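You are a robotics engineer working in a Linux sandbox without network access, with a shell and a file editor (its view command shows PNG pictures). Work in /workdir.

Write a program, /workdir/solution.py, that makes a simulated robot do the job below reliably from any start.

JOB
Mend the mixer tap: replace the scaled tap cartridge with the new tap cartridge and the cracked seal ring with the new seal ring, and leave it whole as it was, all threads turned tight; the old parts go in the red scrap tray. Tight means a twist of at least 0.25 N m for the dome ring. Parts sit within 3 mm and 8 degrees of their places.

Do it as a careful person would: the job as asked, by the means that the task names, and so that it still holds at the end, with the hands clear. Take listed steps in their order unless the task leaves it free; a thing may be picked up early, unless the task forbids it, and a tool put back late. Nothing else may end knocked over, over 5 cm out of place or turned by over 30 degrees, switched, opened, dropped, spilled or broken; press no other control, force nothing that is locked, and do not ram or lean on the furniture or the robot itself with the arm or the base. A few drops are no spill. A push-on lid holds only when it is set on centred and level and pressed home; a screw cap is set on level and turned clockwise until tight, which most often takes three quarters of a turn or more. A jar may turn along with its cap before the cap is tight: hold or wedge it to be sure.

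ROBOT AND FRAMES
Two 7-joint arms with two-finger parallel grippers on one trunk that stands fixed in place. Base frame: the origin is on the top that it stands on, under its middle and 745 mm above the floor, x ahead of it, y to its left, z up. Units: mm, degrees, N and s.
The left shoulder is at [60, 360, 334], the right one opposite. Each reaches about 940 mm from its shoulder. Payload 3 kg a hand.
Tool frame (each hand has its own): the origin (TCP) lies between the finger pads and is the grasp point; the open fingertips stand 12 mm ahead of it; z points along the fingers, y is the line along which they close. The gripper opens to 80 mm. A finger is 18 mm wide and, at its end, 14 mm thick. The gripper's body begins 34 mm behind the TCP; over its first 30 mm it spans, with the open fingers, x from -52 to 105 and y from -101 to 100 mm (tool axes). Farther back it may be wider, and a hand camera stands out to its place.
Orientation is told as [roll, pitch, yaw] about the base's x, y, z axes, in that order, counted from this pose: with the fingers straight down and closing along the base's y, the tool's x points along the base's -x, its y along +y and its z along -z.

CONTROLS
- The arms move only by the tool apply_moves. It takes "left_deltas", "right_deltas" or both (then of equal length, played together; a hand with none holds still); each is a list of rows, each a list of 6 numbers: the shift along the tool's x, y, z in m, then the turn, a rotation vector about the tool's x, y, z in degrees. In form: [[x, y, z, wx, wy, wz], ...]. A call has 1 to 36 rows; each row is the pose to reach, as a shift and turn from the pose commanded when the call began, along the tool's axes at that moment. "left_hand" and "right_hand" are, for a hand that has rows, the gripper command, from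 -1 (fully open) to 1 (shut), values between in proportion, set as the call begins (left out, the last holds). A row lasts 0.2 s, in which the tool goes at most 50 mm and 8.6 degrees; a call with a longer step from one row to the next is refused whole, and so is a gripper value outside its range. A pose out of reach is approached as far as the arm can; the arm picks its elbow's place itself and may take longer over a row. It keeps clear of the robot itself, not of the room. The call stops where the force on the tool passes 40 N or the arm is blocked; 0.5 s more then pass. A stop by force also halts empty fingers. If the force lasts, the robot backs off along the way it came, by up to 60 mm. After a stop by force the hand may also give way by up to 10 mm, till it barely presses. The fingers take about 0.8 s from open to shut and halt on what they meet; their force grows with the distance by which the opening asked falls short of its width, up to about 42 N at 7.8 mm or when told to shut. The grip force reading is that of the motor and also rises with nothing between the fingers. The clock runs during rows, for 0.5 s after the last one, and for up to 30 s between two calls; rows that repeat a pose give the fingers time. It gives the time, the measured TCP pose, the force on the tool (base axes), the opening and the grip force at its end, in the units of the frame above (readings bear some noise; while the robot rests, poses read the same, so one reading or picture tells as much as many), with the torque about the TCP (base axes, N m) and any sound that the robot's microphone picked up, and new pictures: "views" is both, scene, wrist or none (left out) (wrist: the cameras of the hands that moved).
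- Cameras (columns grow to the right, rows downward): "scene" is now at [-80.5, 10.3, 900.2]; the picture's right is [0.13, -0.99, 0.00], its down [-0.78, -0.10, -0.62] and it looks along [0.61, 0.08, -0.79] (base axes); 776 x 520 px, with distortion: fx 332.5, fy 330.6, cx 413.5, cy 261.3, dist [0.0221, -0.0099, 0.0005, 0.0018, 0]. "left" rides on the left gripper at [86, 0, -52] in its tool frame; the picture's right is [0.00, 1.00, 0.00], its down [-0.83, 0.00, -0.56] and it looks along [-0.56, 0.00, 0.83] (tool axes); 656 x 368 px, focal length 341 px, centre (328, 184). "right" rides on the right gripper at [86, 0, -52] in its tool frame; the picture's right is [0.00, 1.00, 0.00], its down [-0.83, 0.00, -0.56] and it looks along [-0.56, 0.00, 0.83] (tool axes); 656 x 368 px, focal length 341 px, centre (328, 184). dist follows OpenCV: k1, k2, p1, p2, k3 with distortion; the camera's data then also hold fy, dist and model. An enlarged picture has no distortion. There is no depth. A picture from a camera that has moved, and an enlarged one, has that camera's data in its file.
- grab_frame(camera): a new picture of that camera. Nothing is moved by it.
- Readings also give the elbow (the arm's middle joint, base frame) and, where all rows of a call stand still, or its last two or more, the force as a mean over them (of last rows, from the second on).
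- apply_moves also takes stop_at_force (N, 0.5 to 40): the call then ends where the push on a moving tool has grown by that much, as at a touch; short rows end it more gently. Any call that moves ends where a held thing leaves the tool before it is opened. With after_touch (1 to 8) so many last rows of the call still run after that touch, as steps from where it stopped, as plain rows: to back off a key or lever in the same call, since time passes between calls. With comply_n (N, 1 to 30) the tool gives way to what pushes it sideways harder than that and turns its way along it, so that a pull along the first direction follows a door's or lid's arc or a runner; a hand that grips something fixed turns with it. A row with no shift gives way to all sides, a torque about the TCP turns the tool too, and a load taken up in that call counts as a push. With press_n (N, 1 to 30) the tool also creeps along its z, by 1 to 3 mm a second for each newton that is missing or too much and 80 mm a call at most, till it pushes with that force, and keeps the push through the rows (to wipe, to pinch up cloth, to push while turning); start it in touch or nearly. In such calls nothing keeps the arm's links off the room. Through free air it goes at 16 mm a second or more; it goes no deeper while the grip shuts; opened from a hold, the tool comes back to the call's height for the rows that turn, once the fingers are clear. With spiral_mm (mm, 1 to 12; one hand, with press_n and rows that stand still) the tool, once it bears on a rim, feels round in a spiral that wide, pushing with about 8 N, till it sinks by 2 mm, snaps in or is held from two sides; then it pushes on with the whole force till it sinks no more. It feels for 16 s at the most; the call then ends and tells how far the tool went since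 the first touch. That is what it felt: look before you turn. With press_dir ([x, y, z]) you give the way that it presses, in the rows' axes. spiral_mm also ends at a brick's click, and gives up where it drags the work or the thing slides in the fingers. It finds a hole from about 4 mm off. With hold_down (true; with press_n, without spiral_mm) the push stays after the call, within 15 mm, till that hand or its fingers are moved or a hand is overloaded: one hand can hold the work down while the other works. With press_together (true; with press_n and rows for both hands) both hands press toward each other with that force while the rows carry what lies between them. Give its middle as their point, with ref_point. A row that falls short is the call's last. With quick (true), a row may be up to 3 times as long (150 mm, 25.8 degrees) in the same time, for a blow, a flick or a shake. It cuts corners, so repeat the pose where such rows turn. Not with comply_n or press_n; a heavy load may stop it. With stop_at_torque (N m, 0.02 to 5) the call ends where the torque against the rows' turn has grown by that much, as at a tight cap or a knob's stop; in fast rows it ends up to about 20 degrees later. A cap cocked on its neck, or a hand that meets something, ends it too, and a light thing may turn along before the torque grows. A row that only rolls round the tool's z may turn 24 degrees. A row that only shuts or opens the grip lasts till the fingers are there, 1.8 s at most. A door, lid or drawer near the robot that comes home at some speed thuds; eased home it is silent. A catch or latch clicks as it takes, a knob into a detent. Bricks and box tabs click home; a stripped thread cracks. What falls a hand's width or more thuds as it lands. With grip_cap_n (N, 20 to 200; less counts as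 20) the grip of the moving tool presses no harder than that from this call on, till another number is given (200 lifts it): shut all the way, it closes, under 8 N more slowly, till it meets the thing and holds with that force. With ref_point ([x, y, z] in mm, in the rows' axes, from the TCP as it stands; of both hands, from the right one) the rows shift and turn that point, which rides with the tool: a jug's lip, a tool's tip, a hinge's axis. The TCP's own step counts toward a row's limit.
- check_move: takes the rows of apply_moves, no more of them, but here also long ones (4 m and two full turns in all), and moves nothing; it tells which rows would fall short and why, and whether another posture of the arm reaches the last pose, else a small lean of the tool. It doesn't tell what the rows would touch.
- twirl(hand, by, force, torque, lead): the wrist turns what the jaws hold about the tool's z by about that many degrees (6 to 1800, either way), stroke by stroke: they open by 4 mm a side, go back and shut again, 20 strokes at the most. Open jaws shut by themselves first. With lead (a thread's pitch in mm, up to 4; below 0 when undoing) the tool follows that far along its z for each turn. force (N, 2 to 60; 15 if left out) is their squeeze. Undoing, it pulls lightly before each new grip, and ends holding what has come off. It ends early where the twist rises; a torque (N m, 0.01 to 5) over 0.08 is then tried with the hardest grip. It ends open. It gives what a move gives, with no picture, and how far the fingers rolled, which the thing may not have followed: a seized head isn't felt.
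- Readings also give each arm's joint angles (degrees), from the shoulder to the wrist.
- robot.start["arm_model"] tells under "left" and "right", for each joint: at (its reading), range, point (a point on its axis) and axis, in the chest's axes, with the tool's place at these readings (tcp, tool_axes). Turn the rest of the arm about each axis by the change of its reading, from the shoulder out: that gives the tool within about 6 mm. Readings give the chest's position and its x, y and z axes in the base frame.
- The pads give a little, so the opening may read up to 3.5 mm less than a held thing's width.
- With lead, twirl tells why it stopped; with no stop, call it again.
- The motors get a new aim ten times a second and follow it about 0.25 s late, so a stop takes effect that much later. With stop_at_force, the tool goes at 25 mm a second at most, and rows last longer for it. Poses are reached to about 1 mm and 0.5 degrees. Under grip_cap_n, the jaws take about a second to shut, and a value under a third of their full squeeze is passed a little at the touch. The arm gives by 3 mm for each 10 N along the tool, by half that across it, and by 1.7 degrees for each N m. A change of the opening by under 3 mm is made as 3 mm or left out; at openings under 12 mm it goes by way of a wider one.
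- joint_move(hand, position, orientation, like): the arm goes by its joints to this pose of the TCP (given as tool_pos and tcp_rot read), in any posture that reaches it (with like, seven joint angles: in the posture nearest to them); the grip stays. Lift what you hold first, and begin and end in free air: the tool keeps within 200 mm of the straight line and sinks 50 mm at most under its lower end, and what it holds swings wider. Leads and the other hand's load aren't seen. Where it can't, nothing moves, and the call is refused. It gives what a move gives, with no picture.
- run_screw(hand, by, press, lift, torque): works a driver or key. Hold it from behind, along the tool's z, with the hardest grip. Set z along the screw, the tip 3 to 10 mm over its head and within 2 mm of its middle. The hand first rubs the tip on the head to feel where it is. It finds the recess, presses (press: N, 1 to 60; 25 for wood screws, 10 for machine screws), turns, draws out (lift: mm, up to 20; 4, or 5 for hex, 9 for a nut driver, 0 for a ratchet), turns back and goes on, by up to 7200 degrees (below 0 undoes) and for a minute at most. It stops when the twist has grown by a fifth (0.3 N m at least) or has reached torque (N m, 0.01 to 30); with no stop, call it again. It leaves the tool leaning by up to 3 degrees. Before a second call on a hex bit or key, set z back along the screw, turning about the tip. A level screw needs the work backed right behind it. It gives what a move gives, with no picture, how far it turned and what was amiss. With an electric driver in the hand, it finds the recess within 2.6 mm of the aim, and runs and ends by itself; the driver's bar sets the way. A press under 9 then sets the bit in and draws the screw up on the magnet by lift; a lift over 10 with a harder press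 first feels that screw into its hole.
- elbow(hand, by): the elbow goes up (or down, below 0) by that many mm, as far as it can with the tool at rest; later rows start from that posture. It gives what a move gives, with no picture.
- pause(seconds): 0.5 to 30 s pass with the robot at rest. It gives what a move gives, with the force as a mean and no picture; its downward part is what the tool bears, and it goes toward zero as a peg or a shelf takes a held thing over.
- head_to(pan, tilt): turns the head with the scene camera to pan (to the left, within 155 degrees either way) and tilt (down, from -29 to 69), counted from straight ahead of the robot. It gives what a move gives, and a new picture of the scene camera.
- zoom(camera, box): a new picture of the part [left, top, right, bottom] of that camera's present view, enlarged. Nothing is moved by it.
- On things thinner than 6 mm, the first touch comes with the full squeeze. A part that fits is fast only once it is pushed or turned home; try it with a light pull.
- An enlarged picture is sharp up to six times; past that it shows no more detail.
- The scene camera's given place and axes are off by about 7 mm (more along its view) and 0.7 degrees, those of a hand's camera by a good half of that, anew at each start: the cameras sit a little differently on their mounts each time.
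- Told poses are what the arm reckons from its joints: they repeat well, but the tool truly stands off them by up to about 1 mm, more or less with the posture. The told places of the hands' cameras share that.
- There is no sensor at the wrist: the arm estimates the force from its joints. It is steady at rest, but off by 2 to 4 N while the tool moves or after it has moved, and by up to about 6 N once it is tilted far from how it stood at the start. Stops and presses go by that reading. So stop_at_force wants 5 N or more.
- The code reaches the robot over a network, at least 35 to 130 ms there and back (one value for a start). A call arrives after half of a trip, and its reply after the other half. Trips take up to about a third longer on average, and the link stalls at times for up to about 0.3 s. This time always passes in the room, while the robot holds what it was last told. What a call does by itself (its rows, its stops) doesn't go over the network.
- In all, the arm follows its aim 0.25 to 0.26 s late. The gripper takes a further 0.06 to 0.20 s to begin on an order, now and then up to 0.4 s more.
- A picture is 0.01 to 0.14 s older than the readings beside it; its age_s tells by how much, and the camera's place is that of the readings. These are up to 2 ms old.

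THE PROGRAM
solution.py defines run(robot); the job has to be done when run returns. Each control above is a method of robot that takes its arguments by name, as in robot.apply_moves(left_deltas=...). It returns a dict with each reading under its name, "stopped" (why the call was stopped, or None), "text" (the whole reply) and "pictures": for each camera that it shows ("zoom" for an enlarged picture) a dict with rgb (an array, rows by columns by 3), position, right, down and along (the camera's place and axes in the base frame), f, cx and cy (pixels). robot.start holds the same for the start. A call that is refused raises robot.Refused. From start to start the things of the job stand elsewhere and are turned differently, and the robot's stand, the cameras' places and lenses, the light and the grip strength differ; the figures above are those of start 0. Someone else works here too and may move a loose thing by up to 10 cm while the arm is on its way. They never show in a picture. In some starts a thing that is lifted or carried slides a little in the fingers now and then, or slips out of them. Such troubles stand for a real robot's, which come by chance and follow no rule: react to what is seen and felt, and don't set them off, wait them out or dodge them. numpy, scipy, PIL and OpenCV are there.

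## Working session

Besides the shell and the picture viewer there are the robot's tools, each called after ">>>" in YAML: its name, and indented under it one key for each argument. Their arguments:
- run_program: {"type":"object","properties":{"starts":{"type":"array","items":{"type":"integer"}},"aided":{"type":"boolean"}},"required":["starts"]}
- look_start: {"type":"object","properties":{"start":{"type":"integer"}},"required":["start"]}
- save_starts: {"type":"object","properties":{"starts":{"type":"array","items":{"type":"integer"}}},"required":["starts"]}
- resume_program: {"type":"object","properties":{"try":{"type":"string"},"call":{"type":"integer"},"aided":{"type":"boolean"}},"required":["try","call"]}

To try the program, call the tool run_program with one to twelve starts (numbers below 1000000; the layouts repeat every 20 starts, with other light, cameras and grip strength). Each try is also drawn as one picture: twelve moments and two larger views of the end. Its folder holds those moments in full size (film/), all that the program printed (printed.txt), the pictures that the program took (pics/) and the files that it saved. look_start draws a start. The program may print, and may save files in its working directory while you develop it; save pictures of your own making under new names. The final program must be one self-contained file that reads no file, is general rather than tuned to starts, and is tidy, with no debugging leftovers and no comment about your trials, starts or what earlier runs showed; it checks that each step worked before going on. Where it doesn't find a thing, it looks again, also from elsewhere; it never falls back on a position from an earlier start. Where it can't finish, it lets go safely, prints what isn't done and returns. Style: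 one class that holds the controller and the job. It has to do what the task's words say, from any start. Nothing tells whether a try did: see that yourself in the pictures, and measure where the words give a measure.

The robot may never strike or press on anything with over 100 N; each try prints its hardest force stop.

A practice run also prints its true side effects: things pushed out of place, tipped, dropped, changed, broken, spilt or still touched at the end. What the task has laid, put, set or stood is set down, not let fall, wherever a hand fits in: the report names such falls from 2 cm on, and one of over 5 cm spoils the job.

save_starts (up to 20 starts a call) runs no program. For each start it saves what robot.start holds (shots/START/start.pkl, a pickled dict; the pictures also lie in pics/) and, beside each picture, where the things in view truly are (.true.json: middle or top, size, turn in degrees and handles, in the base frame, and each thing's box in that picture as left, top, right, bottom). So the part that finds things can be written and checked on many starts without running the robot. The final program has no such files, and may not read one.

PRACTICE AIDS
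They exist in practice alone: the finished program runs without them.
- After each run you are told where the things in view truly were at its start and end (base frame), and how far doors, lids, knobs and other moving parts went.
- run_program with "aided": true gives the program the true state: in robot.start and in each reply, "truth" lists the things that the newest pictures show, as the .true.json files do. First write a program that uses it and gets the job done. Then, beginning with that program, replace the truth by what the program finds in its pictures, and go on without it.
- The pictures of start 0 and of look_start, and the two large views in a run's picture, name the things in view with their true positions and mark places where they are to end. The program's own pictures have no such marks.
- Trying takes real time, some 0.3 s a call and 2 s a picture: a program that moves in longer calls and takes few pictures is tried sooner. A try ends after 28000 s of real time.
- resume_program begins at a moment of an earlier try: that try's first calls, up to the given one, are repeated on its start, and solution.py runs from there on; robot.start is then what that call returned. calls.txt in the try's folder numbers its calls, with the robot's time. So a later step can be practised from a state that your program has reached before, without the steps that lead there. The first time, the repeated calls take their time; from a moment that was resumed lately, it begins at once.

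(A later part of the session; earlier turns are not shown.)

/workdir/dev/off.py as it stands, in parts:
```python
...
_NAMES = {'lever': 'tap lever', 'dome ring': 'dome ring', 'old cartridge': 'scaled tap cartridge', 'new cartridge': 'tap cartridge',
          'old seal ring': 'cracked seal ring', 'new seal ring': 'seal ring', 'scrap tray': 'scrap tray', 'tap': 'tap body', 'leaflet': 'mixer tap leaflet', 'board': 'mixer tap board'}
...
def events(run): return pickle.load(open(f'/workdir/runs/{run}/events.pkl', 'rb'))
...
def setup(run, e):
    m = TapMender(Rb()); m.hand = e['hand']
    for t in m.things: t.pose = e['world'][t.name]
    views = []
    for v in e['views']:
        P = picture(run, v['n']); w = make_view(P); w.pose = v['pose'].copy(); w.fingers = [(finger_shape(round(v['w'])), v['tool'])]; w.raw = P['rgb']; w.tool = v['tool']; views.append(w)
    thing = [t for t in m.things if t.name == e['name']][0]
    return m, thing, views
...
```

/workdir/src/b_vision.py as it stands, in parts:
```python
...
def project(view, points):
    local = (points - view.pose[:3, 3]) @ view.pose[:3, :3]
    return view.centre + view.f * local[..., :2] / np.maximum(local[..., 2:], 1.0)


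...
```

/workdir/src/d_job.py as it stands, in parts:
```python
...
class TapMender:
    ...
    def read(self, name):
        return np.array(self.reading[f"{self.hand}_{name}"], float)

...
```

```bash
cd /workdir; grep -v '^    ' runs/063_start9/dev.txt | grep -v refit_tap | cut -c1-190 | sed -n '/DROP/,$p' | head -24; echo; grep -v '^    ' runs/063_start16/dev.txt | grep -v refit_tap | cut -c1-190 | sed -n '/DROP old cart/,$p' | head -24
cat > dev/t18.py <<'EOF'
exec(open('/workdir/dev/off.py').read())
import sys
ims=[]
for run,name,k in eval(sys.argv[1]):
    ev=[e for e in events(run) if e['kind']=='spot' and e['name']==name]; e=ev[k]
    m,th,vs=setup(run,e); t=e['truth'].get(_NAMES[name]); print(run,len(ev),len(vs),{a:b for a,b in t.items() if a in('centre','yaw','tilt','size','axes')})
    row=[]
    for v in (vs*4)[:4]:
        c=project(v,np.array([t['centre']],float))[0]; im=cv2.copyMakeBorder(v.raw,200,200,200,200,0); c=np.clip(c,-80,[736,448]).astype(int)+200
        row.append(cv2.resize(im[c[1]-110:c[1]+110,c[0]-110:c[0]+110],None,fx=1.5,fy=1.5,interpolation=cv2.INTER_CUBIC))
    ims.append(np.hstack(row))
cv2.imwrite('/workdir/v.png',np.vstack(ims)[...,::-1])
EOF
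python3 dev/t18.py "[('063_start9','lever',1),('063_start9','lever',2),('063_start16','old cartridge',-1),('063_start16','old cartridge',-2)]"
```

```text
# DROP old cartridge at [647.0, 61.1, 115.8]
  !! put_down: the old cartridge slipped out of the fingers
  !! scrap: the old cartridge slipped out of the fingers
# free_hand (call 136 t235.9)
# recover old cartridge (call 138 t238.4)
  spot [4.9s] old cartridge: None like 
  spot [11.8s] old cartridge: None like 
  spot [10.4s] old cartridge: None like 
  spot [10.5s] old cartridge: None like 
  spot [10.0s] old cartridge: None like 
  !! recover: the old cartridge is not to be seen
# free_hand (call 175 t328.2)
# recover old cartridge (call 178 t345.0)
  spot [11.2s] old cartridge: None like 
  spot [11.3s] old cartridge: None like 
  spot [10.7s] old cartridge: None like 
  !! recover: the old cartridge is not to be seen
# free_hand (call 202 t404.2)
# recover old cartridge (call 203 t415.7)
  spot [11.2s] old cartridge: None like 
  spot [10.8s] old cartridge: None like 
  spot [9.9s] old cartridge: None like 
  !! recover: the old cartridge is not to be seen
# free_hand (call 227 t471.9)
063_start9 57 2 {'centre': [277.0, -38.0, 30.0], 'size': [45.0, 110.0, 32.0], 'yaw': -64.0, 'tilt': 90}
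063_start9 57 2 {'centre': [277.0, -38.0, 30.0], 'size': [45.0, 110.0, 32.0], 'yaw': -64.0, 'tilt': 90}
063_start16 25 4 {'centre': [615.0, 75.0, 49.0], 'size': [35.0, 38.0, 68.0], 'yaw': 76.0, 'tilt': 59}
063_start16 25 4 {'centre': [615.0, 75.0, 49.0], 'size': [35.0, 38.0, 68.0], 'yaw': 76.0, 'tilt': 59}
```

View /workdir/v.png

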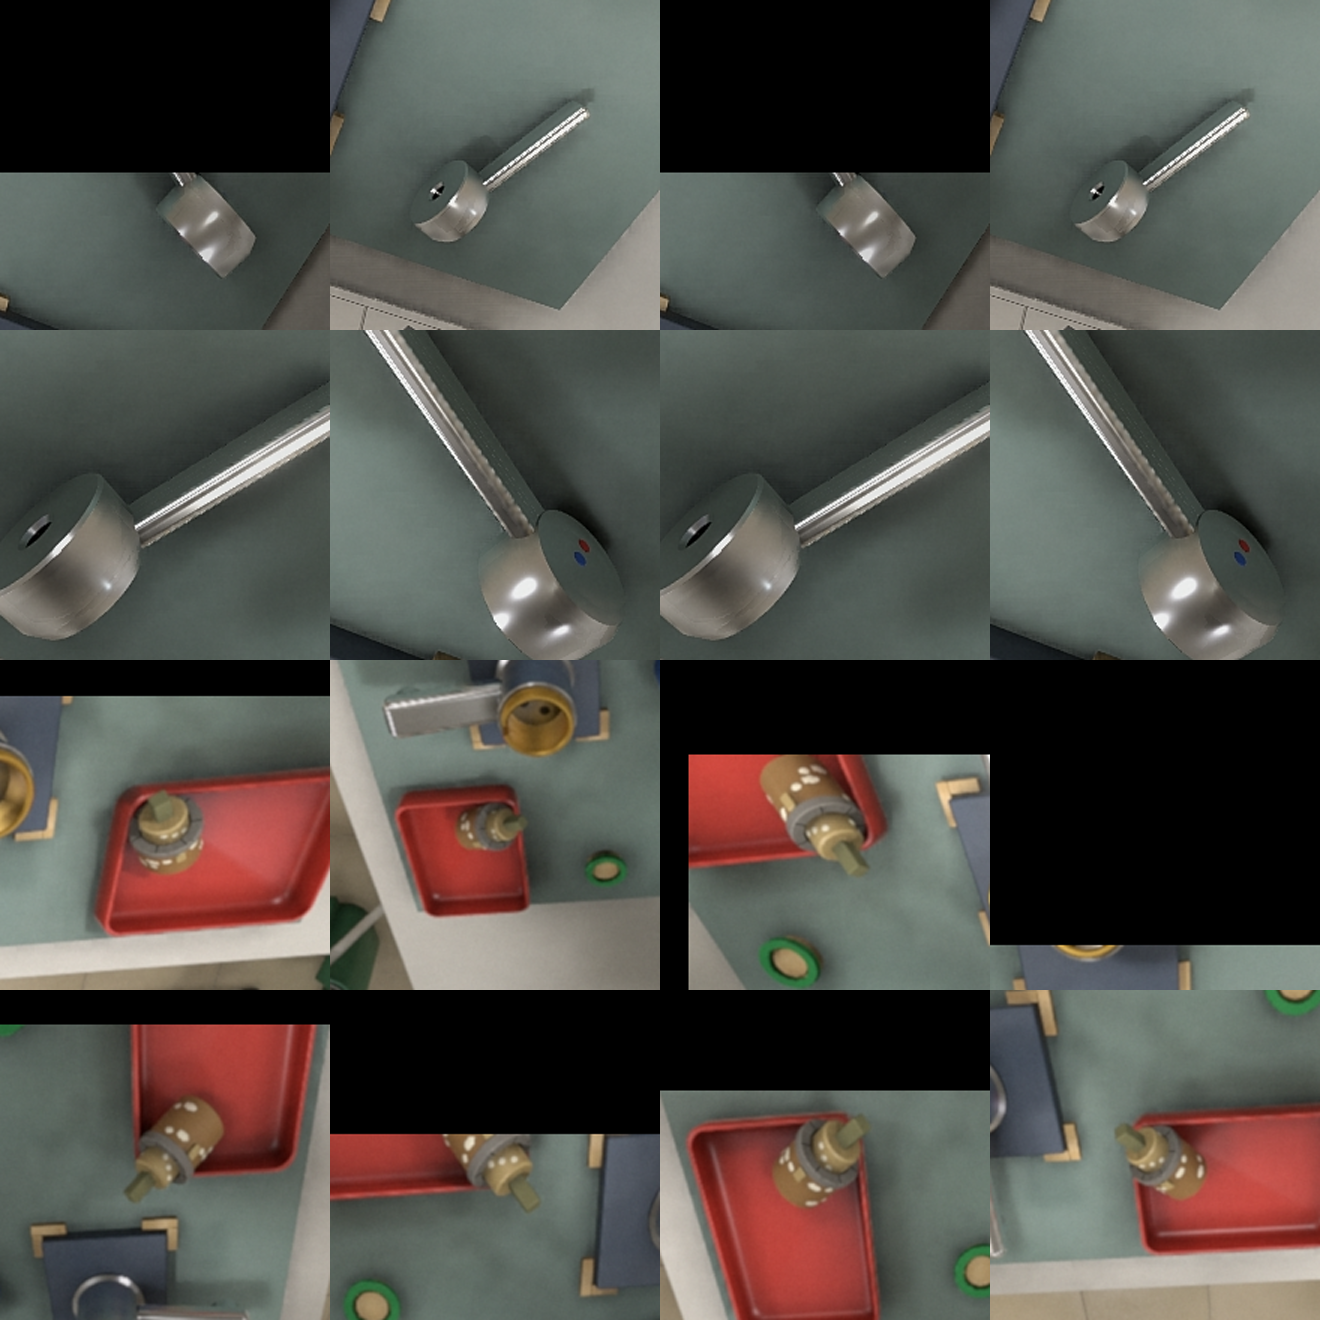

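```bash
cd /workdir && wc -l src/*.py && cat mk.sh && ls dev runs | head -150
```

```text
  141 src/a_geometry.py
  194 src/b_vision.py
  209 src/c_shapes.py
  922 src/d_job.py
 1466 total
#!/bin/bash
cd /workdir
if [ "$1" = final ]; then cat src/*.py > solution.py; else cat src/*.py dev/wrap.py "$@" > solution.py; fi
python3 -c "
import ast;ast.parse(open('solution.py').read())
exec(open('solution.py').read().replace(\"open('dev.txt', 'w')\",'None'))"
dev:
base.py
cal.pkl
d1.py
d2.py
d3.py
d4.py
d5.py
d6.py
d7.py
d8.py
d9.py
data.py
drop.py
e1.py
e10.py
e11.py
e12.py
e13.py
e14.py
e15.py
e16.py
e17.py
e18.py
e19.py
e2.py
e20.py
e21.py
e22.py
e23.py
e24.py
e25.py
e3.py
e4.py
e5.py
e6.py
e7.py
e8.py
e9.py
ed.py
fate.py
g1.py
g2.py
g3.py
g4.py
g5.py
g6.py
g7.py
geo.py
h1.py
h2.py
h3.py
lay.py
lib.py
mc.py
mont.py
o1
o2
off.py
opt.py
sh.sh
src_bak1
src_bak2
src_bak3
src_v1
t1.py
t10.py
t11.py
t12.py
t13.py
t14.py
t15.py
t16.py
t17.py
t18.py
t2.py
t3.py
t4.py
t5.py
t6.py
t7.py
t8.py
t9.py
v1.py
v2.py
v3.py
wrap.py

runs:
002_start0
003_start0
004_start0
005_start0
006_start0
007_start0
008_start0
009_start2
009_start4
010_start2
011_start2
012_start2
013_start2
014_start2
015_start2
016_start2
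017_start2
018_start2
019_start2
020_start2
021_start2
022_start2
023_start2
024_start0
024_start1
024_start10
024_start11
024_start12
024_start13
024_start14
024_start19
024_start3
024_start5
024_start7
024_start8
025_start7
026_start1
026_start7
027_start2
028_start7
029_start0
029_start1
029_start10
029_start11
029_start2
029_start3
029_start4
029_start5
029_start6
029_start7
029_start8
029_start9
030_start2
030_start7
031_start2
032_start2
033_start2
034_start2
035_start2
036_start2
037_start0
```

```bash
cd /workdir && cat src/a_geometry.py src/b_vision.py
```

```text
from functools import lru_cache
from itertools import product
from types import SimpleNamespace

import cv2
import numpy as np
from scipy.ndimage import map_coordinates, maximum_filter
from scipy.spatial import ConvexHull
from scipy.spatial.transform import Rotation

UP = np.array([0.0, 0.0, 1.0])


# ---------------------------------------------------------------- frames

def turn(axis, degrees):
    return Rotation.from_euler(axis, degrees, degrees=True).as_matrix()


def frame(position=(0, 0, 0), yaw=0.0, lean=np.eye(3)):
    """A 4 x 4 pose: leant first, then turned about the vertical."""
    pose = np.eye(4)
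    pose[:3, :3], pose[:3, 3] = turn("z", yaw) @ lean, position
    return pose


def moved(pose, points):
    return np.asarray(points, float) @ pose[:3, :3].T + pose[:3, 3]


def nudged(pose, step):
    """The pose shifted by step[:3] and turned about its origin by the rotation vector step[3:]."""
    out = pose.copy()
    out[:3, :3] = Rotation.from_rotvec(step[3:], degrees=True).as_matrix() @ pose[:3, :3]
    out[:3, 3] += step[:3]
    return out


def bearing(vector):
    return float(np.degrees(np.arctan2(vector[1], vector[0])))


def wrapped(degrees):
    return (degrees + 180.0) % 360.0 - 180.0


def at_height(point, z):
    return np.array([point[0], point[1], z], float)


def raised(pose, rise):
    return frame(rise * UP) @ pose


def tilt(pose):
    """The angle between a pose's z and the vertical."""
    return float(np.degrees(np.arccos(np.clip(pose[2, 2], -1, 1))))


def apart(a, b):
    """The level distance between two points."""
    return float(np.hypot(a[0] - b[0], a[1] - b[1]))


# ---------------------------------------------------------------- shapes

def solid(corners, tone=None, spacing=2.5):
    """A convex solid: its faces, and points along its edges with the two faces that meet there.

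    Its tone is the mix of red, green and blue in which it outshines what lies around it.
    A solid without a tone is not looked for; it only hides things and stands in the way.
    """
    corners = np.asarray(corners, float)
    hull = ConvexHull(corners)
    normals, rows = hull.equations[:, :3], []
    for face, (ends, others) in enumerate(zip(hull.simplices, hull.neighbors)):
        for k, other in enumerate(others):
            if other > face and normals[face] @ normals[other] < 0.99999:
                start, span = corners[ends[k - 1]], corners[ends[k - 2]] - corners[ends[k - 1]]
                length = np.linalg.norm(span)
                count = max(1, round(length / spacing))
                rows += [[start + span * (i + 0.5) / count, span / length, normals[face], normals[other]]
                         for i in range(count)]
    points, tangents, first, second = np.array(rows).transpose(1, 0, 2)
    return SimpleNamespace(planes=np.unique(hull.equations.round(6), axis=0), corners=corners, tone=tone,
                           points=points, tangents=tangents, first=first, second=second, hollow=False)


def box(xs, ys, zs, tone=None, spacing=2.5):
    return solid([(x, y, z) for x in xs for y in ys for z in zs], tone, spacing)


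def lathe(profile, tone=None, centre=(0, 0), sides=40):
    """A round solid from (radius, height) pairs."""
    angles = np.arange(sides) * 2 * np.pi / sides
    return solid([(centre[0] + r * np.cos(a), centre[1] + r * np.sin(a), z)
                  for r, z in profile for a in angles], tone)


def bore(radius, depth, tone):
    """A round hole right through a thing."""
    shape = lathe([(radius, 0), (radius, depth)], tone)
    shape.hollow = True
    return shape


def slab(half_x, half_y, radius, z):
    """The corners of a level rectangle with rounded corners."""
    return [(sx * (half_x - radius + radius * np.cos(a)), sy * (half_y - radius + radius * np.sin(a)), z)
            for sx in (-1, 1) for sy in (-1, 1) for a in np.linspace(0, np.pi / 2, 5)]


def bar(half_width, thickness, root, tip, tone):
    """A bar along y; root and tip give y and the height of its top."""
    return solid([(x, y, z - depth) for x in (-half_width, half_width) for y, z in (root, tip)
                  for depth in (0, thickness)], tone)


def corners_of(solids):
    return np.concatenate([shape.corners for shape in solids])


def middle_of(solids):
    """The middle of a thing's main solid."""
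    return solids[0].corners.mean(0)


def placed(solids, pose):
    """The solids as they stand in the room: sample points, their faces and their bounds."""
    for shape in solids:
        points = moved(pose, np.vstack([shape.points, shape.corners, shape.corners.mean(0)]))
        yield SimpleNamespace(points=points, planes=shape.planes @ np.linalg.inv(pose),
                              low=points.min(0), high=points.max(0))


def gap(one, other):
    """How far two placed solids are apart at least; below zero where they overlap."""
    bounds = max((one.low - other.high).max(), (other.low - one.high).max())
    if bounds > 40:
        return bounds
    return min((a.points @ b.planes[:, :3].T + b.planes[:, 3]).max(1).min() for a, b in ((one, other), (other, one)))


# ---------------------------------------------------------------- seeing

def project(view, points):
    local = (points - view.pose[:3, 3]) @ view.pose[:3, :3]
    return view.centre + view.f * local[..., :2] / np.maximum(local[..., 2:], 1.0)


def make_view(picture, mount=None):
    """A picture with its camera's pose, put right by the camera's measured mounting error."""
    told = np.eye(4)
    told[:3] = np.column_stack([picture[key] for key in ("right", "down", "along", "position")])
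    rgb = picture["rgb"].astype(np.float32)
    return SimpleNamespace(rgb=cv2.GaussianBlur(rgb / rgb.mean(), (0, 0), 0.8), told=told,
                           pose=told if mount is None else told @ mount, f=picture["f"],
                           centre=np.array([picture["cx"], picture["cy"]]) - 0.5, leeway=1.0, screens=[], maps={})


def hidden(points, eye, solids, pose):
    """Tells which of the points these solids hide from the eye."""
    back = np.linalg.inv(pose)
    points, eye = moved(back, points), moved(back, eye)
    result = np.zeros(len(points), bool)
    for shape in solids:
        near = points @ shape.planes[:, :3].T + shape.planes[:, 3] + 0.3
        far = shape.planes[:, :3] @ eye + shape.planes[:, 3] + 0.3
        share = near / np.where(near == far, 1e-9, near - far)
        enters = np.where(near > 0, np.where(far > 0, 2.0, share), 0.0).max(axis=1)
        leaves = np.where((near <= 0) & (far > 0), share, 1.0).min(axis=1)
        result |= enters < leaves
    return result


def outline(solids, pose, view, clip=True):
    """The edges that the view should show: points in the thing's frame, outward normals, tones."""
    eye = moved(np.linalg.inv(pose), view.pose[:3, 3])
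    found = []
    for shape in solids:
        if shape.tone is None:
            continue
        rays = eye - shape.points
        first, second = (shape.first * rays).sum(1) > 0, (shape.second * rays).sum(1) > 0
        sharp = (shape.first * shape.second).sum(1) < 0.6
        keep = (first == second) & sharp if shape.hollow else first != second
        if not any(shape.tone):
            keep |= first & second & sharp
        outward = np.cross(shape.tangents, rays)
        outward *= np.where((outward * (shape.points - shape.corners.mean(0))).sum(1) < 0, -1, 1)[:, None]
        found.append(np.stack([shape.points, shape.tangents, outward / np.linalg.norm(outward, axis=1)[:, None],
                               np.broadcast_to(shape.tone, rays.shape)], 1)[keep])
    points, tangents, outward, tones = np.concatenate(found).transpose(1, 0, 2)
    world = moved(pose, points)
    pixels = project(view, world)
    along = project(view, moved(pose, points + 0.1 * tangents)) - pixels
    normals = along[:, ::-1] * [1, -1] / (np.linalg.norm(along, axis=1)[:, None] + 1e-9)
    normals *= np.sign(((project(view, moved(pose, points + 0.1 * outward)) - pixels) * normals).sum(1))[:, None]
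    keep = ((pixels > 2) & (pixels < np.array(view.rgb.shape[1::-1]) - 3)).all(1) | (not clip)
    for screen, place in [([] if solids[-1].hollow else solids, pose)] + view.screens:
        keep[keep] = ~hidden(world[keep], view.pose[:3, 3], screen, place)
    return points[keep], normals[keep], tones[keep]


def edge_offsets(view, pixels, normals, tones, reach):
    """How far along each normal the picture's edge lies, and how clear that edge is (0 to 1)."""
    steps = np.arange(-reach - 1, reach + 1.01, 0.5)
    spots = pixels[:, None] + steps[:, None] * normals[:, None]
    colours = np.stack([map_coordinates(view.rgb[..., c], [spots[..., 1], spots[..., 0]], order=1, mode="nearest")
                        for c in range(3)], -1)
    fall = colours[:, :-2] - colours[:, 2:]
    strength = np.where(tones.any(1)[:, None], (fall * tones[:, None]).sum(-1), 0.4 * np.linalg.norm(fall, axis=-1))
    before, here, after = strength[:, :-2], strength[:, 1:-1], strength[:, 2:]
    clear = np.where((here >= before) & (here > after) & (here > 0), here ** 2 / (here ** 2 + 0.025 ** 2), 0)
    best = (clear * np.sqrt(np.abs(here)) * np.exp(-(steps[2:-2] / reach) ** 2)).argmax(1)
    pick = np.arange(len(pixels)), best
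    bend = np.minimum(before[pick] - 2 * here[pick] + after[pick], -1e-9)
    return steps[2:-2][best] + np.clip(0.25 * (before[pick] - after[pick]) / bend, -0.25, 0.25), clear[pick]


def fit(solids, pose, views, slack, reaches=(8, 5, 3, 2, 2), mount_slack=None):
    """Draws a thing's pose onto its edges in the views.

    slack tells how far each of the six pose values is likely to be off. With mount_slack,
    the mounting error that the views' camera has in all of them is fitted too.
    """
    slack = np.r_[slack, np.zeros(6) if mount_slack is None else mount_slack]
    free, values, start = np.flatnonzero(slack), np.zeros(12), [view.pose for view in views]

    def seen(values, outlines):
        placed = nudged(pose, values[:6])
        for view, camera in zip(views, start):
            view.pose = camera @ nudged(np.eye(4), values[6:])
        return [project(view, moved(placed, lines[0])) for view, lines in zip(views, outlines)]

    for reach in reaches:
        outlines = [outline(solids, nudged(pose, values[:6]), view) for view in views]
        normals = np.concatenate([lines[1] for lines in outlines])
        if len(normals) < 12:
            return pose
        pixels = seen(values, outlines)
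        offsets, clear = np.concatenate([edge_offsets(view, spots, *lines[1:], reach) for view, spots, lines
                                         in zip(views, pixels, outlines) if len(spots)], axis=1)
        pull = np.column_stack([((np.concatenate(seen(values + 0.01 * np.eye(12)[k], outlines))
                                  - np.concatenate(pixels)) * normals).sum(1) / 0.01 for k in free])
        step, stiffness = np.zeros(len(free)), 4.0 / slack[free] ** 2
        for spread in np.geomspace(reach, 0.2 * reach, 6):
            weights = clear / (1 + ((offsets - pull @ step) / spread) ** 2) ** 2
            step = np.linalg.solve(pull.T * weights @ pull + np.diag(stiffness),
                                   pull.T * weights @ offsets - stiffness * values[free])
        values[free] += step
        seen(values, outlines)
    return nudged(pose, values[:6])


def edges_found(solids, pose, views):
    """For each point of the expected outlines: how clearly (0 to 1) an edge lies right there."""
    found = [np.zeros(0)]
    for view in views:
        points, normals, tones = outline(solids, pose, view)
        if len(points):
            offsets, clear = edge_offsets(view, project(view, moved(pose, points)), normals, tones, 2 * view.leeway)
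            found.append(clear * (np.abs(offsets) < view.leeway))
    return np.concatenate(found)


def likeness(solids, pose, views):
    """The share of the expected outlines that the views show."""
    found = edges_found(solids, pose, views)
    return found.sum() / (len(found) + 10)


def tint(solids, pose, views, tone):
    """How much the colour just inside the outline of a thing's main solid leans toward a tone."""
    colours = []
    for view in views:
        points, normals, _ = outline(solids[:1], pose, view)
        columns, rows = (project(view, moved(pose, points)) - 1.5 * normals).round().astype(int).T
        colours += list(view.rgb[rows, columns] + 0.01)
    return np.median(np.dot(colours, tone) / np.sum(colours, axis=1)) if colours else 0.0


def edge_map(view, tone):
    """For 16 directions and each pixel: how clear an edge of this tone lies close by."""
    if tone not in view.maps:
        slopes = [cv2.Sobel(view.rgb, -1, dx, 1 - dx) / -8 for dx in (1, 0)]
        layers = []
        for angle in np.arange(16) * np.pi / 8:
            fall, skew = (slopes[0] * np.float32(np.cos(a)) + slopes[1] * np.float32(np.sin(a))
                          for a in (angle, angle + np.pi / 2))
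            fall, skew = (x @ np.float32(tone) if any(tone) else 0.4 * np.linalg.norm(x, axis=-1) for x in (fall, skew))
            strength = np.maximum(fall - np.abs(skew), 0) ** 2
            layers.append(np.pad(cv2.dilate(strength / (strength + 0.025 ** 2), np.ones((5, 5))), 1))
        view.maps[tone] = np.array(layers, np.float16)
    return view.maps[tone]


def on_level(view, pixels, z):
    """Where the rays through these pixels meet the level z."""
    rays = np.dstack([(pixels - view.centre) / view.f, np.ones(pixels.shape[:2])]) @ view.pose[:3, :3].T
    return view.pose[:3, 3] + rays * (z - view.pose[2, 3]) / np.minimum(rays[..., 2:], -1e-3)


def search(solids, rests, view, allowed, count=6):
    """Slides a thing over the picture in each of its resting poses; gives the likeliest poses.

    allowed tells, for an array of places of the thing's middle, which of them to try.
    """
    height, width = view.rgb.shape[:2]
    grid = np.dstack(np.meshgrid(np.arange(2, width, 4.0), np.arange(2, height, 4.0)))
    tiles = [np.s_[row:row + 32, column:column + 32]
             for row in range(0, len(grid), 32) for column in range(0, len(grid[0]), 32)]
    bare = SimpleNamespace(**{**vars(view), "screens": []})
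    found = []
    for rest in rests:
        middle = moved(rest, middle_of(solids))
        places = on_level(view, grid, middle[2])
        tried = allowed(places)
        for tile in tiles:
            shifts = places[tile][tried[tile]] - middle
            if not len(shifts):
                continue
            points, normals, tones = outline(solids, frame(shifts.mean(0)) @ rest, bare, clip=False)
            some = np.linspace(0, len(points) - 1, 70).astype(int)
            pixels = project(view, moved(rest, points[some])[:, None] + shifts).round().astype(int) + 1
            columns, rows = pixels[..., 0].clip(0, width + 1), pixels[..., 1].clip(0, height + 1)
            layers = np.round(np.arctan2(normals[some, 1], normals[some, 0]) * 8 / np.pi).astype(int) % 16
            scores = np.mean([edge_map(view, tuple(tone))[layer, row, column] for tone, layer, row, column
                              in zip(tones[some], layers, rows, columns)], axis=0, dtype=np.float32)
            found += [(scores[k], frame(shifts[k]) @ rest) for k in np.argsort(-scores)[:count]]
    best = []
    for _, pose in sorted(found, key=lambda pair: -pair[0]):
        if len(best) < count and all(np.abs(pose - other)[:3].max(0) @ [40, 0, 40, 1] > 14 for other in best):
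            best.append(pose)
    return best
```

```bash
cd /workdir && cat src/c_shapes.py
```

```text
# ---------------------------------------------------------------- the things of the job
# Each is given in its own frame. The tap and its board share one: the origin lies on the table
# under the tap's axis, x runs along the board and the spout points along -y.

ANY, SHINY, WHITE, DARK = (0, 0, 0), (0.3, 0.3, 0.3), (0.5, 0.2, -0.1), (-0.1, -0.7, 0.6)
RED, GREEN, BLUE = (0.6, -0.4, -0.2), (-0.6, 0.7, -0.3), (-0.5, -0.2, 0.6)
SAGE, WOOD, BRASS, NOT_GREEN = (-0.9, 0.6, 0.1), (0.5, 0.1, -0.6), (0.4, 0.3, -0.7), (0.6, -0.7, 0.3)
INK = (-0.3, -0.3, -0.3)
BOARD_TOP, TRAY_FLOOR, CARTRIDGE_SHOULDER = 12.0, 4.0, 32.2


def panel(corners, proud, tone, spacing):
    """A patch on the leaflet's sloping sheet; its corners are given along the sheet and up from its lower edge."""
    sheet = frame((0, -94, 2), 0, turn("x", 60.8))
    return solid(moved(sheet, [(x, up, z) for x, up in corners for z in (proud - 0.5, proud)]), tone, spacing)


BOARD = [box((-259.8, 259.8), (-139.8, 110), (11.9, 12), SAGE, 6)] + [
    box(np.multiply(xs, sx), np.multiply(ys, sy), (18.1, 18.6), WOOD, 2) for sx in (-1, 1) for sy in (-1, 1)
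    for xs, ys in (((55.6, 62.7), (27.5, 52.7)), ((37.5, 56.5), (45.6, 52.7)))]
BOARD_BULK = [box((-260, 260), (-140, 110), (0, BOARD_TOP), None, 10),
              lathe([(16.3, 12), (16.3, 20)], centre=(205, 50))] + [
    box((37.5 * sx, 62.7 * sx), (27.5 * sy, 52.7 * sy), (12, 18)) for sx in (-1, 1) for sy in (-1, 1)]
TABLE = [box((-900, 900), (-900, 900), (-20, 0), None, 500)]
TAP = [box((-54.9, 54.9), (-44.9, 44.9), (12, 26.9), DARK), lathe([(27.15, 32), (27.15, 32.5)], SHINY),
       lathe([(23.5, 26.9), (23.5, 85)]), lathe([(21, 85), (21, 96)], BRASS),
       bar(11, 13.5, (-20, 67), (-93.4, 73), ANY), lathe([(9, 48), (9, 62)], centre=(0, -84), sides=12)]
LEVER = [lathe([(22.8, 0), (22.8, 16), (20.1, 22)], ANY), bar(8.1, 6.2, (-19, 20.4), (-84.8, 30.7), ANY),
         lathe([(2.15, 24.2), (2.15, 24.7)], RED, (-4.04, -4.07), 16),
         lathe([(2.15, 24.2), (2.15, 24.7)], BLUE, (4.04, -4.07), 16)]
DOME = [lathe([(24.85, 0), (24.85, 16), (23.85, 19), (19.6, 22), (14.6, 24)], ANY),
        lathe([(12.75, 24), (12.75, 24.1)], ANY), lathe([(21.3, -0.1), (21.3, 0)], ANY)]
TRAY = [solid(slab(70.1, 50.1, 11.9, 24) + slab(70.1, 50.1, 11.9, 21) + slab(66.9, 48.5, 11.9, 0), RED, 4)]
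TRAY_BULK = [box((-70, 70), (-50, 50), (0, TRAY_FLOOR))] + [
    box(xs, ys, (0, 24)) for sign in (-1, 1)
    for xs, ys in (((-70, 70), (45 * sign, 50 * sign)), ((65 * sign, 70 * sign), (-50, 50)))]
LEAFLET = [panel([(x, up) for x in (-210, 210) for up in (0, 301)], 0, ANY, 12),
           panel([(x, up) for x in (85, 165) for up in (51, 116)], 0.6, INK, 3),
           panel([(-80, 37), (-4, 15), (25, 52), (25, 62), (-9, 75), (-45, 86), (-58, 80)], 0.6, INK, 3)]
LEAFLET_BULK = [solid([(x, y, z) for x in (-210, 210) for y, z in ((-96, 0), (53, 265), (96, 265), (96, 0))], None, 8)]


def cartridge_shape(body, neck, stem):
    return [lathe([(17.2, 0), (17.2, 32.2)], body), lathe([(12.05, 32.2), (12.05, 49), (11.05, 50)], neck),
            box((-3.95, 3.95), (-3.95, 3.95), (50, 67.6), stem, 1.5),
            box((-2.45, 2.45), (-20.15, -17), (23.1, 31.9), neck, 1)]


def seal_shape(ring, hole):
    return [lathe([(18.4, 0), (18.95, 0.6), (18.95, 5.1), (18.4, 5.7)], ring), bore(12.85, 5.7, hole)]


def resting(solids, lean, yaws):
    """The poses in which a thing may rest on the level 0, leant like this."""
    lowest = (solids[0].corners @ lean.T)[:, 2].min()
    return [frame(-lowest * UP, yaw, lean) for yaw in yaws]


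def leant_all_round(rise, lean):
    return [frame(rise * UP, yaw, turn("x", lean)) @ frame(yaw=-yaw) for yaw in range(0, 360, 60)]


def tipped(thing, pose):
    """Poses near a level one in which a thing, either way up, leans on an edge."""
    middle = frame(middle_of(thing.looks))
    centre = frame((pose @ middle)[:3, 3])
    poses = [pose] + [pose @ middle @ frame(lean=turn("y", 180)) @ np.linalg.inv(middle)] * bool(thing.under_grips)
    return [centre @ place @ np.linalg.inv(centre) @ level for level in poses for place in leant_all_round(4, 20)]


def make_thing(name, looks, bulk=None, leans=(), hue=(ANY, -1, 1), **facts):
    """leans pairs each lean about x in which the thing may rest with the yaws that are worth trying.

    hue is a tone with the least and the most tint of it that the thing shows.
    """
    rests = [pose for lean, yaws in leans for pose in resting(looks, turn("x", lean), yaws)]
    return SimpleNamespace(name=name, looks=looks, bulk=bulk or looks, rests=rests, hue=hue, pose=None, score=0.0,
                           lost=False, hemmed_in=0, **{"righting_grip": None, "under_grips": [], **facts})


def grip_way(pose, width, cost=0.0, spare=13.0, give=3.5):
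    """A way to hold a thing: the tool's pose in its frame, the opening to come with, the widths when it is held."""
    return SimpleNamespace(pose=pose, opening=width + spare, widths=(width - give, width + 3), cost=cost)


def grips(heights, width, headings, aside=0.0, pitch=0.0, **options):
    """Ways to hold a thing at these heights on its axis, the best first: from its top, or pitched away from there."""
    return [grip_way(tool_pose(0, 0, height, heading, 0, pitch) @ frame((0, aside, 0)), width, 150.0 * rank, **options)
            for rank, height in enumerate(heights) for heading in headings]


def from_above(way, pose):
    """A grip from the side of x, turned about the axis of a thing that lies in this pose till it comes from above."""
    return SimpleNamespace(**{**vars(way), "pose": frame(yaw=bearing(pose[2, :2])) @ way.pose})


def flanks(solids, axes, xs, zs):
    """How far solids reach along y and along -y of some axes, on a grid of x and z."""
    found = np.full((2, len(xs), len(zs)), -99.0)
    for shape in solids:
        nx, ny, nz, offset = (shape.planes @ axes).T
        reach = -(xs[:, None, None] * nx + zs[:, None] * nz + offset) / np.maximum(np.abs(ny), 1e-6)
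        ends = np.array([reach[..., ny >= 0].min(-1), reach[..., ny < 0].min(-1)])
        found = np.where(ends.sum(0) > 0, np.maximum(found, ends), found)
    return found


def pinches(solids, pose):
    """Makeshift ways to hold a thing as it lies: wherever the middles of the pads would be the first to meet it."""
    corners, middle = moved(pose, corners_of(solids)), moved(pose, middle_of(solids))
    for heading, roll, pitch in product(range(0, 360, 10), (0, -12, 12), (0, -18, 18, -36, 36)):
        tool = tool_pose(*middle, heading, roll, pitch)
        axes, (x, _, z) = np.linalg.inv(pose) @ tool, moved(np.linalg.inv(tool), corners).T
        xs, zs = np.arange(x.min() - 4, x.max() + 4, 2), z.min() + np.arange(-7, 30, 2)
        sides = flanks(solids, axes, xs, zs)
        core = maximum_filter(sides, (1, 7, 7), origin=(0, 0, -1))
        slope = (np.maximum.accumulate(maximum_filter(sides, (1, 11, 13)), axis=2) - core).max(0)
        widths = core.sum(0)
        for i, j in np.argwhere(((slope < 1.9) & (widths > 7) & (widths < 69))[::2]) * [2, 1]:
            shift = frame((xs[i], (core[0, i, j] - core[1, i, j]) / 2, zs[j]))
            cost = 200 * slope[i, j] + 8 * np.linalg.norm(shift[:3, 3]) + 12 * abs(roll) + 6 * abs(pitch)
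            if (tool @ shift)[2, 3] > corners[:, 2].min() + 11:
                yield grip_way(axes @ shift, widths[i, j], cost, spare=10.0, give=0.6 * widths[i, j])


# ---------------------------------------------------------------- the arms

DOWN, ALL_SIDES = np.diag([-1.0, 1.0, -1.0]), (-135, -45, 45, 135)
SHOULDERS = {"left": np.array([60.0, 360.0, 334.0]), "right": np.array([60.0, -360.0, 334.0])}
UPPER_ARM, FOREARM, WRIST_OFFSET, WRIST_BACK = 327.0, 393.0, 88.0, 207.0
PALM = [box((-32, 32), (-102, 102), (-100, -34), None, 8), box((-54, 0), (-18, 18), (-100, -34), None, 8),
        box((30, 108), (-25, 25), (-80, -34), None, 8), lathe([(60, -270), (60, -100)], sides=8)]
SLEEVE = [lathe([(70, -60), (70, FOREARM)], sides=8)]


@lru_cache(maxsize=None)
def finger_shape(opening):
    return [box((-10, 10), (side * opening / 2, side * (opening / 2 + thickness)), zs, None, 4)
            for side in (-1, 1) for thickness, zs in ((15, (-10, 10)), (27, (-34, -10)))]


def tool_pose(x, y, z, heading, roll=0.0, pitch=0.0):
    """Heading 0 has the fingers closing along y and the camera toward -x; pitch raises the camera."""
    return frame((x, y, z), heading, Rotation.from_rotvec([roll, pitch, 0], degrees=True).as_matrix() @ DOWN)


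def other_hand(hand):
    return "left" if hand == "right" else "right"


def middle_heading(hand, point):
    """The heading that has the wrist in the middle of its range."""
    return bearing(point - SHOULDERS[hand]) + (45 if hand == "right" else -45)


def posture(hand, pose):
    """The six values of tool_pose, with the heading counted as the wrist has to turn."""
    attitude, middle = pose[:3, :3] @ DOWN, middle_heading(hand, pose[:3, 3])
    heading = middle + wrapped(2 * bearing(Rotation.from_matrix(attitude).as_quat()[:1:-1]) - middle)
    lean = Rotation.from_matrix(turn("z", -heading) @ attitude).as_rotvec(degrees=True)
    return np.r_[pose[:3, 3], heading, lean[:2]]


def between(hand, start, goal, step):
    """Tool poses from start to goal, no further apart than step and than the wrist may turn in a row."""
    here, there = posture(hand, start), posture(hand, goal)
    count = int(max(np.linalg.norm((there - here)[:3]) / step, np.linalg.norm((there - here)[3:]) / 7.5)) + 1
    return [tool_pose(*values) for values in np.linspace(here, there, count + 1)[1:]]


def meeting_pose(hand):
    """Where a hand points at the other one, to hand something over."""
    point = np.array([480.0, 0.0, 330.0])
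    swing = frame(point, 0, turn("x", 90 if hand == "right" else -90))
    return swing @ tool_pose(0, 0, 0, middle_heading(hand, point))


def row_to(start, goal):
    step = np.linalg.inv(start) @ goal
    return np.r_[step[:3, 3] / 1000, Rotation.from_matrix(step[:3, :3]).as_rotvec(degrees=True)].tolist()


def after_row(start, row, share=1.0):
    return start @ nudged(np.eye(4), share * np.multiply(row, [1000, 1000, 1000, 1, 1, 1]))


def wrist_place(hand, tool):
    behind = moved(tool, -WRIST_BACK * UP)
    toward = SHOULDERS[hand] + 250 * UP - behind
    toward -= tool[:3, 2] * (toward @ tool[:3, 2])
    return behind + WRIST_OFFSET * toward / np.linalg.norm(toward)


def in_range(hand, tool):
    """Tells whether the arm can stretch or fold and its wrist can turn that far."""
    values, wrist = posture(hand, tool), wrist_place(hand, tool)
    return (abs(values[3] - middle_heading(hand, values[:3])) < 150 and apart(wrist, SHOULDERS[hand]) > 240
            and np.linalg.norm(wrist - SHOULDERS[hand]) < UPPER_ARM + FOREARM)


def forearm_pose(hand, tool):
    """Where the forearm lies, from the wrist along its z to the elbow, with the elbow up."""
    wrist = wrist_place(hand, tool)
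    line = SHOULDERS[hand] - wrist
    span = np.linalg.norm(line)
    bend = np.arccos(np.clip((FOREARM ** 2 + span ** 2 - UPPER_ARM ** 2) / (2 * FOREARM * span), -1, 1))
    return frame(wrist, bearing(line), turn("y", np.degrees(np.arccos(line[2] / span) - bend)))
```

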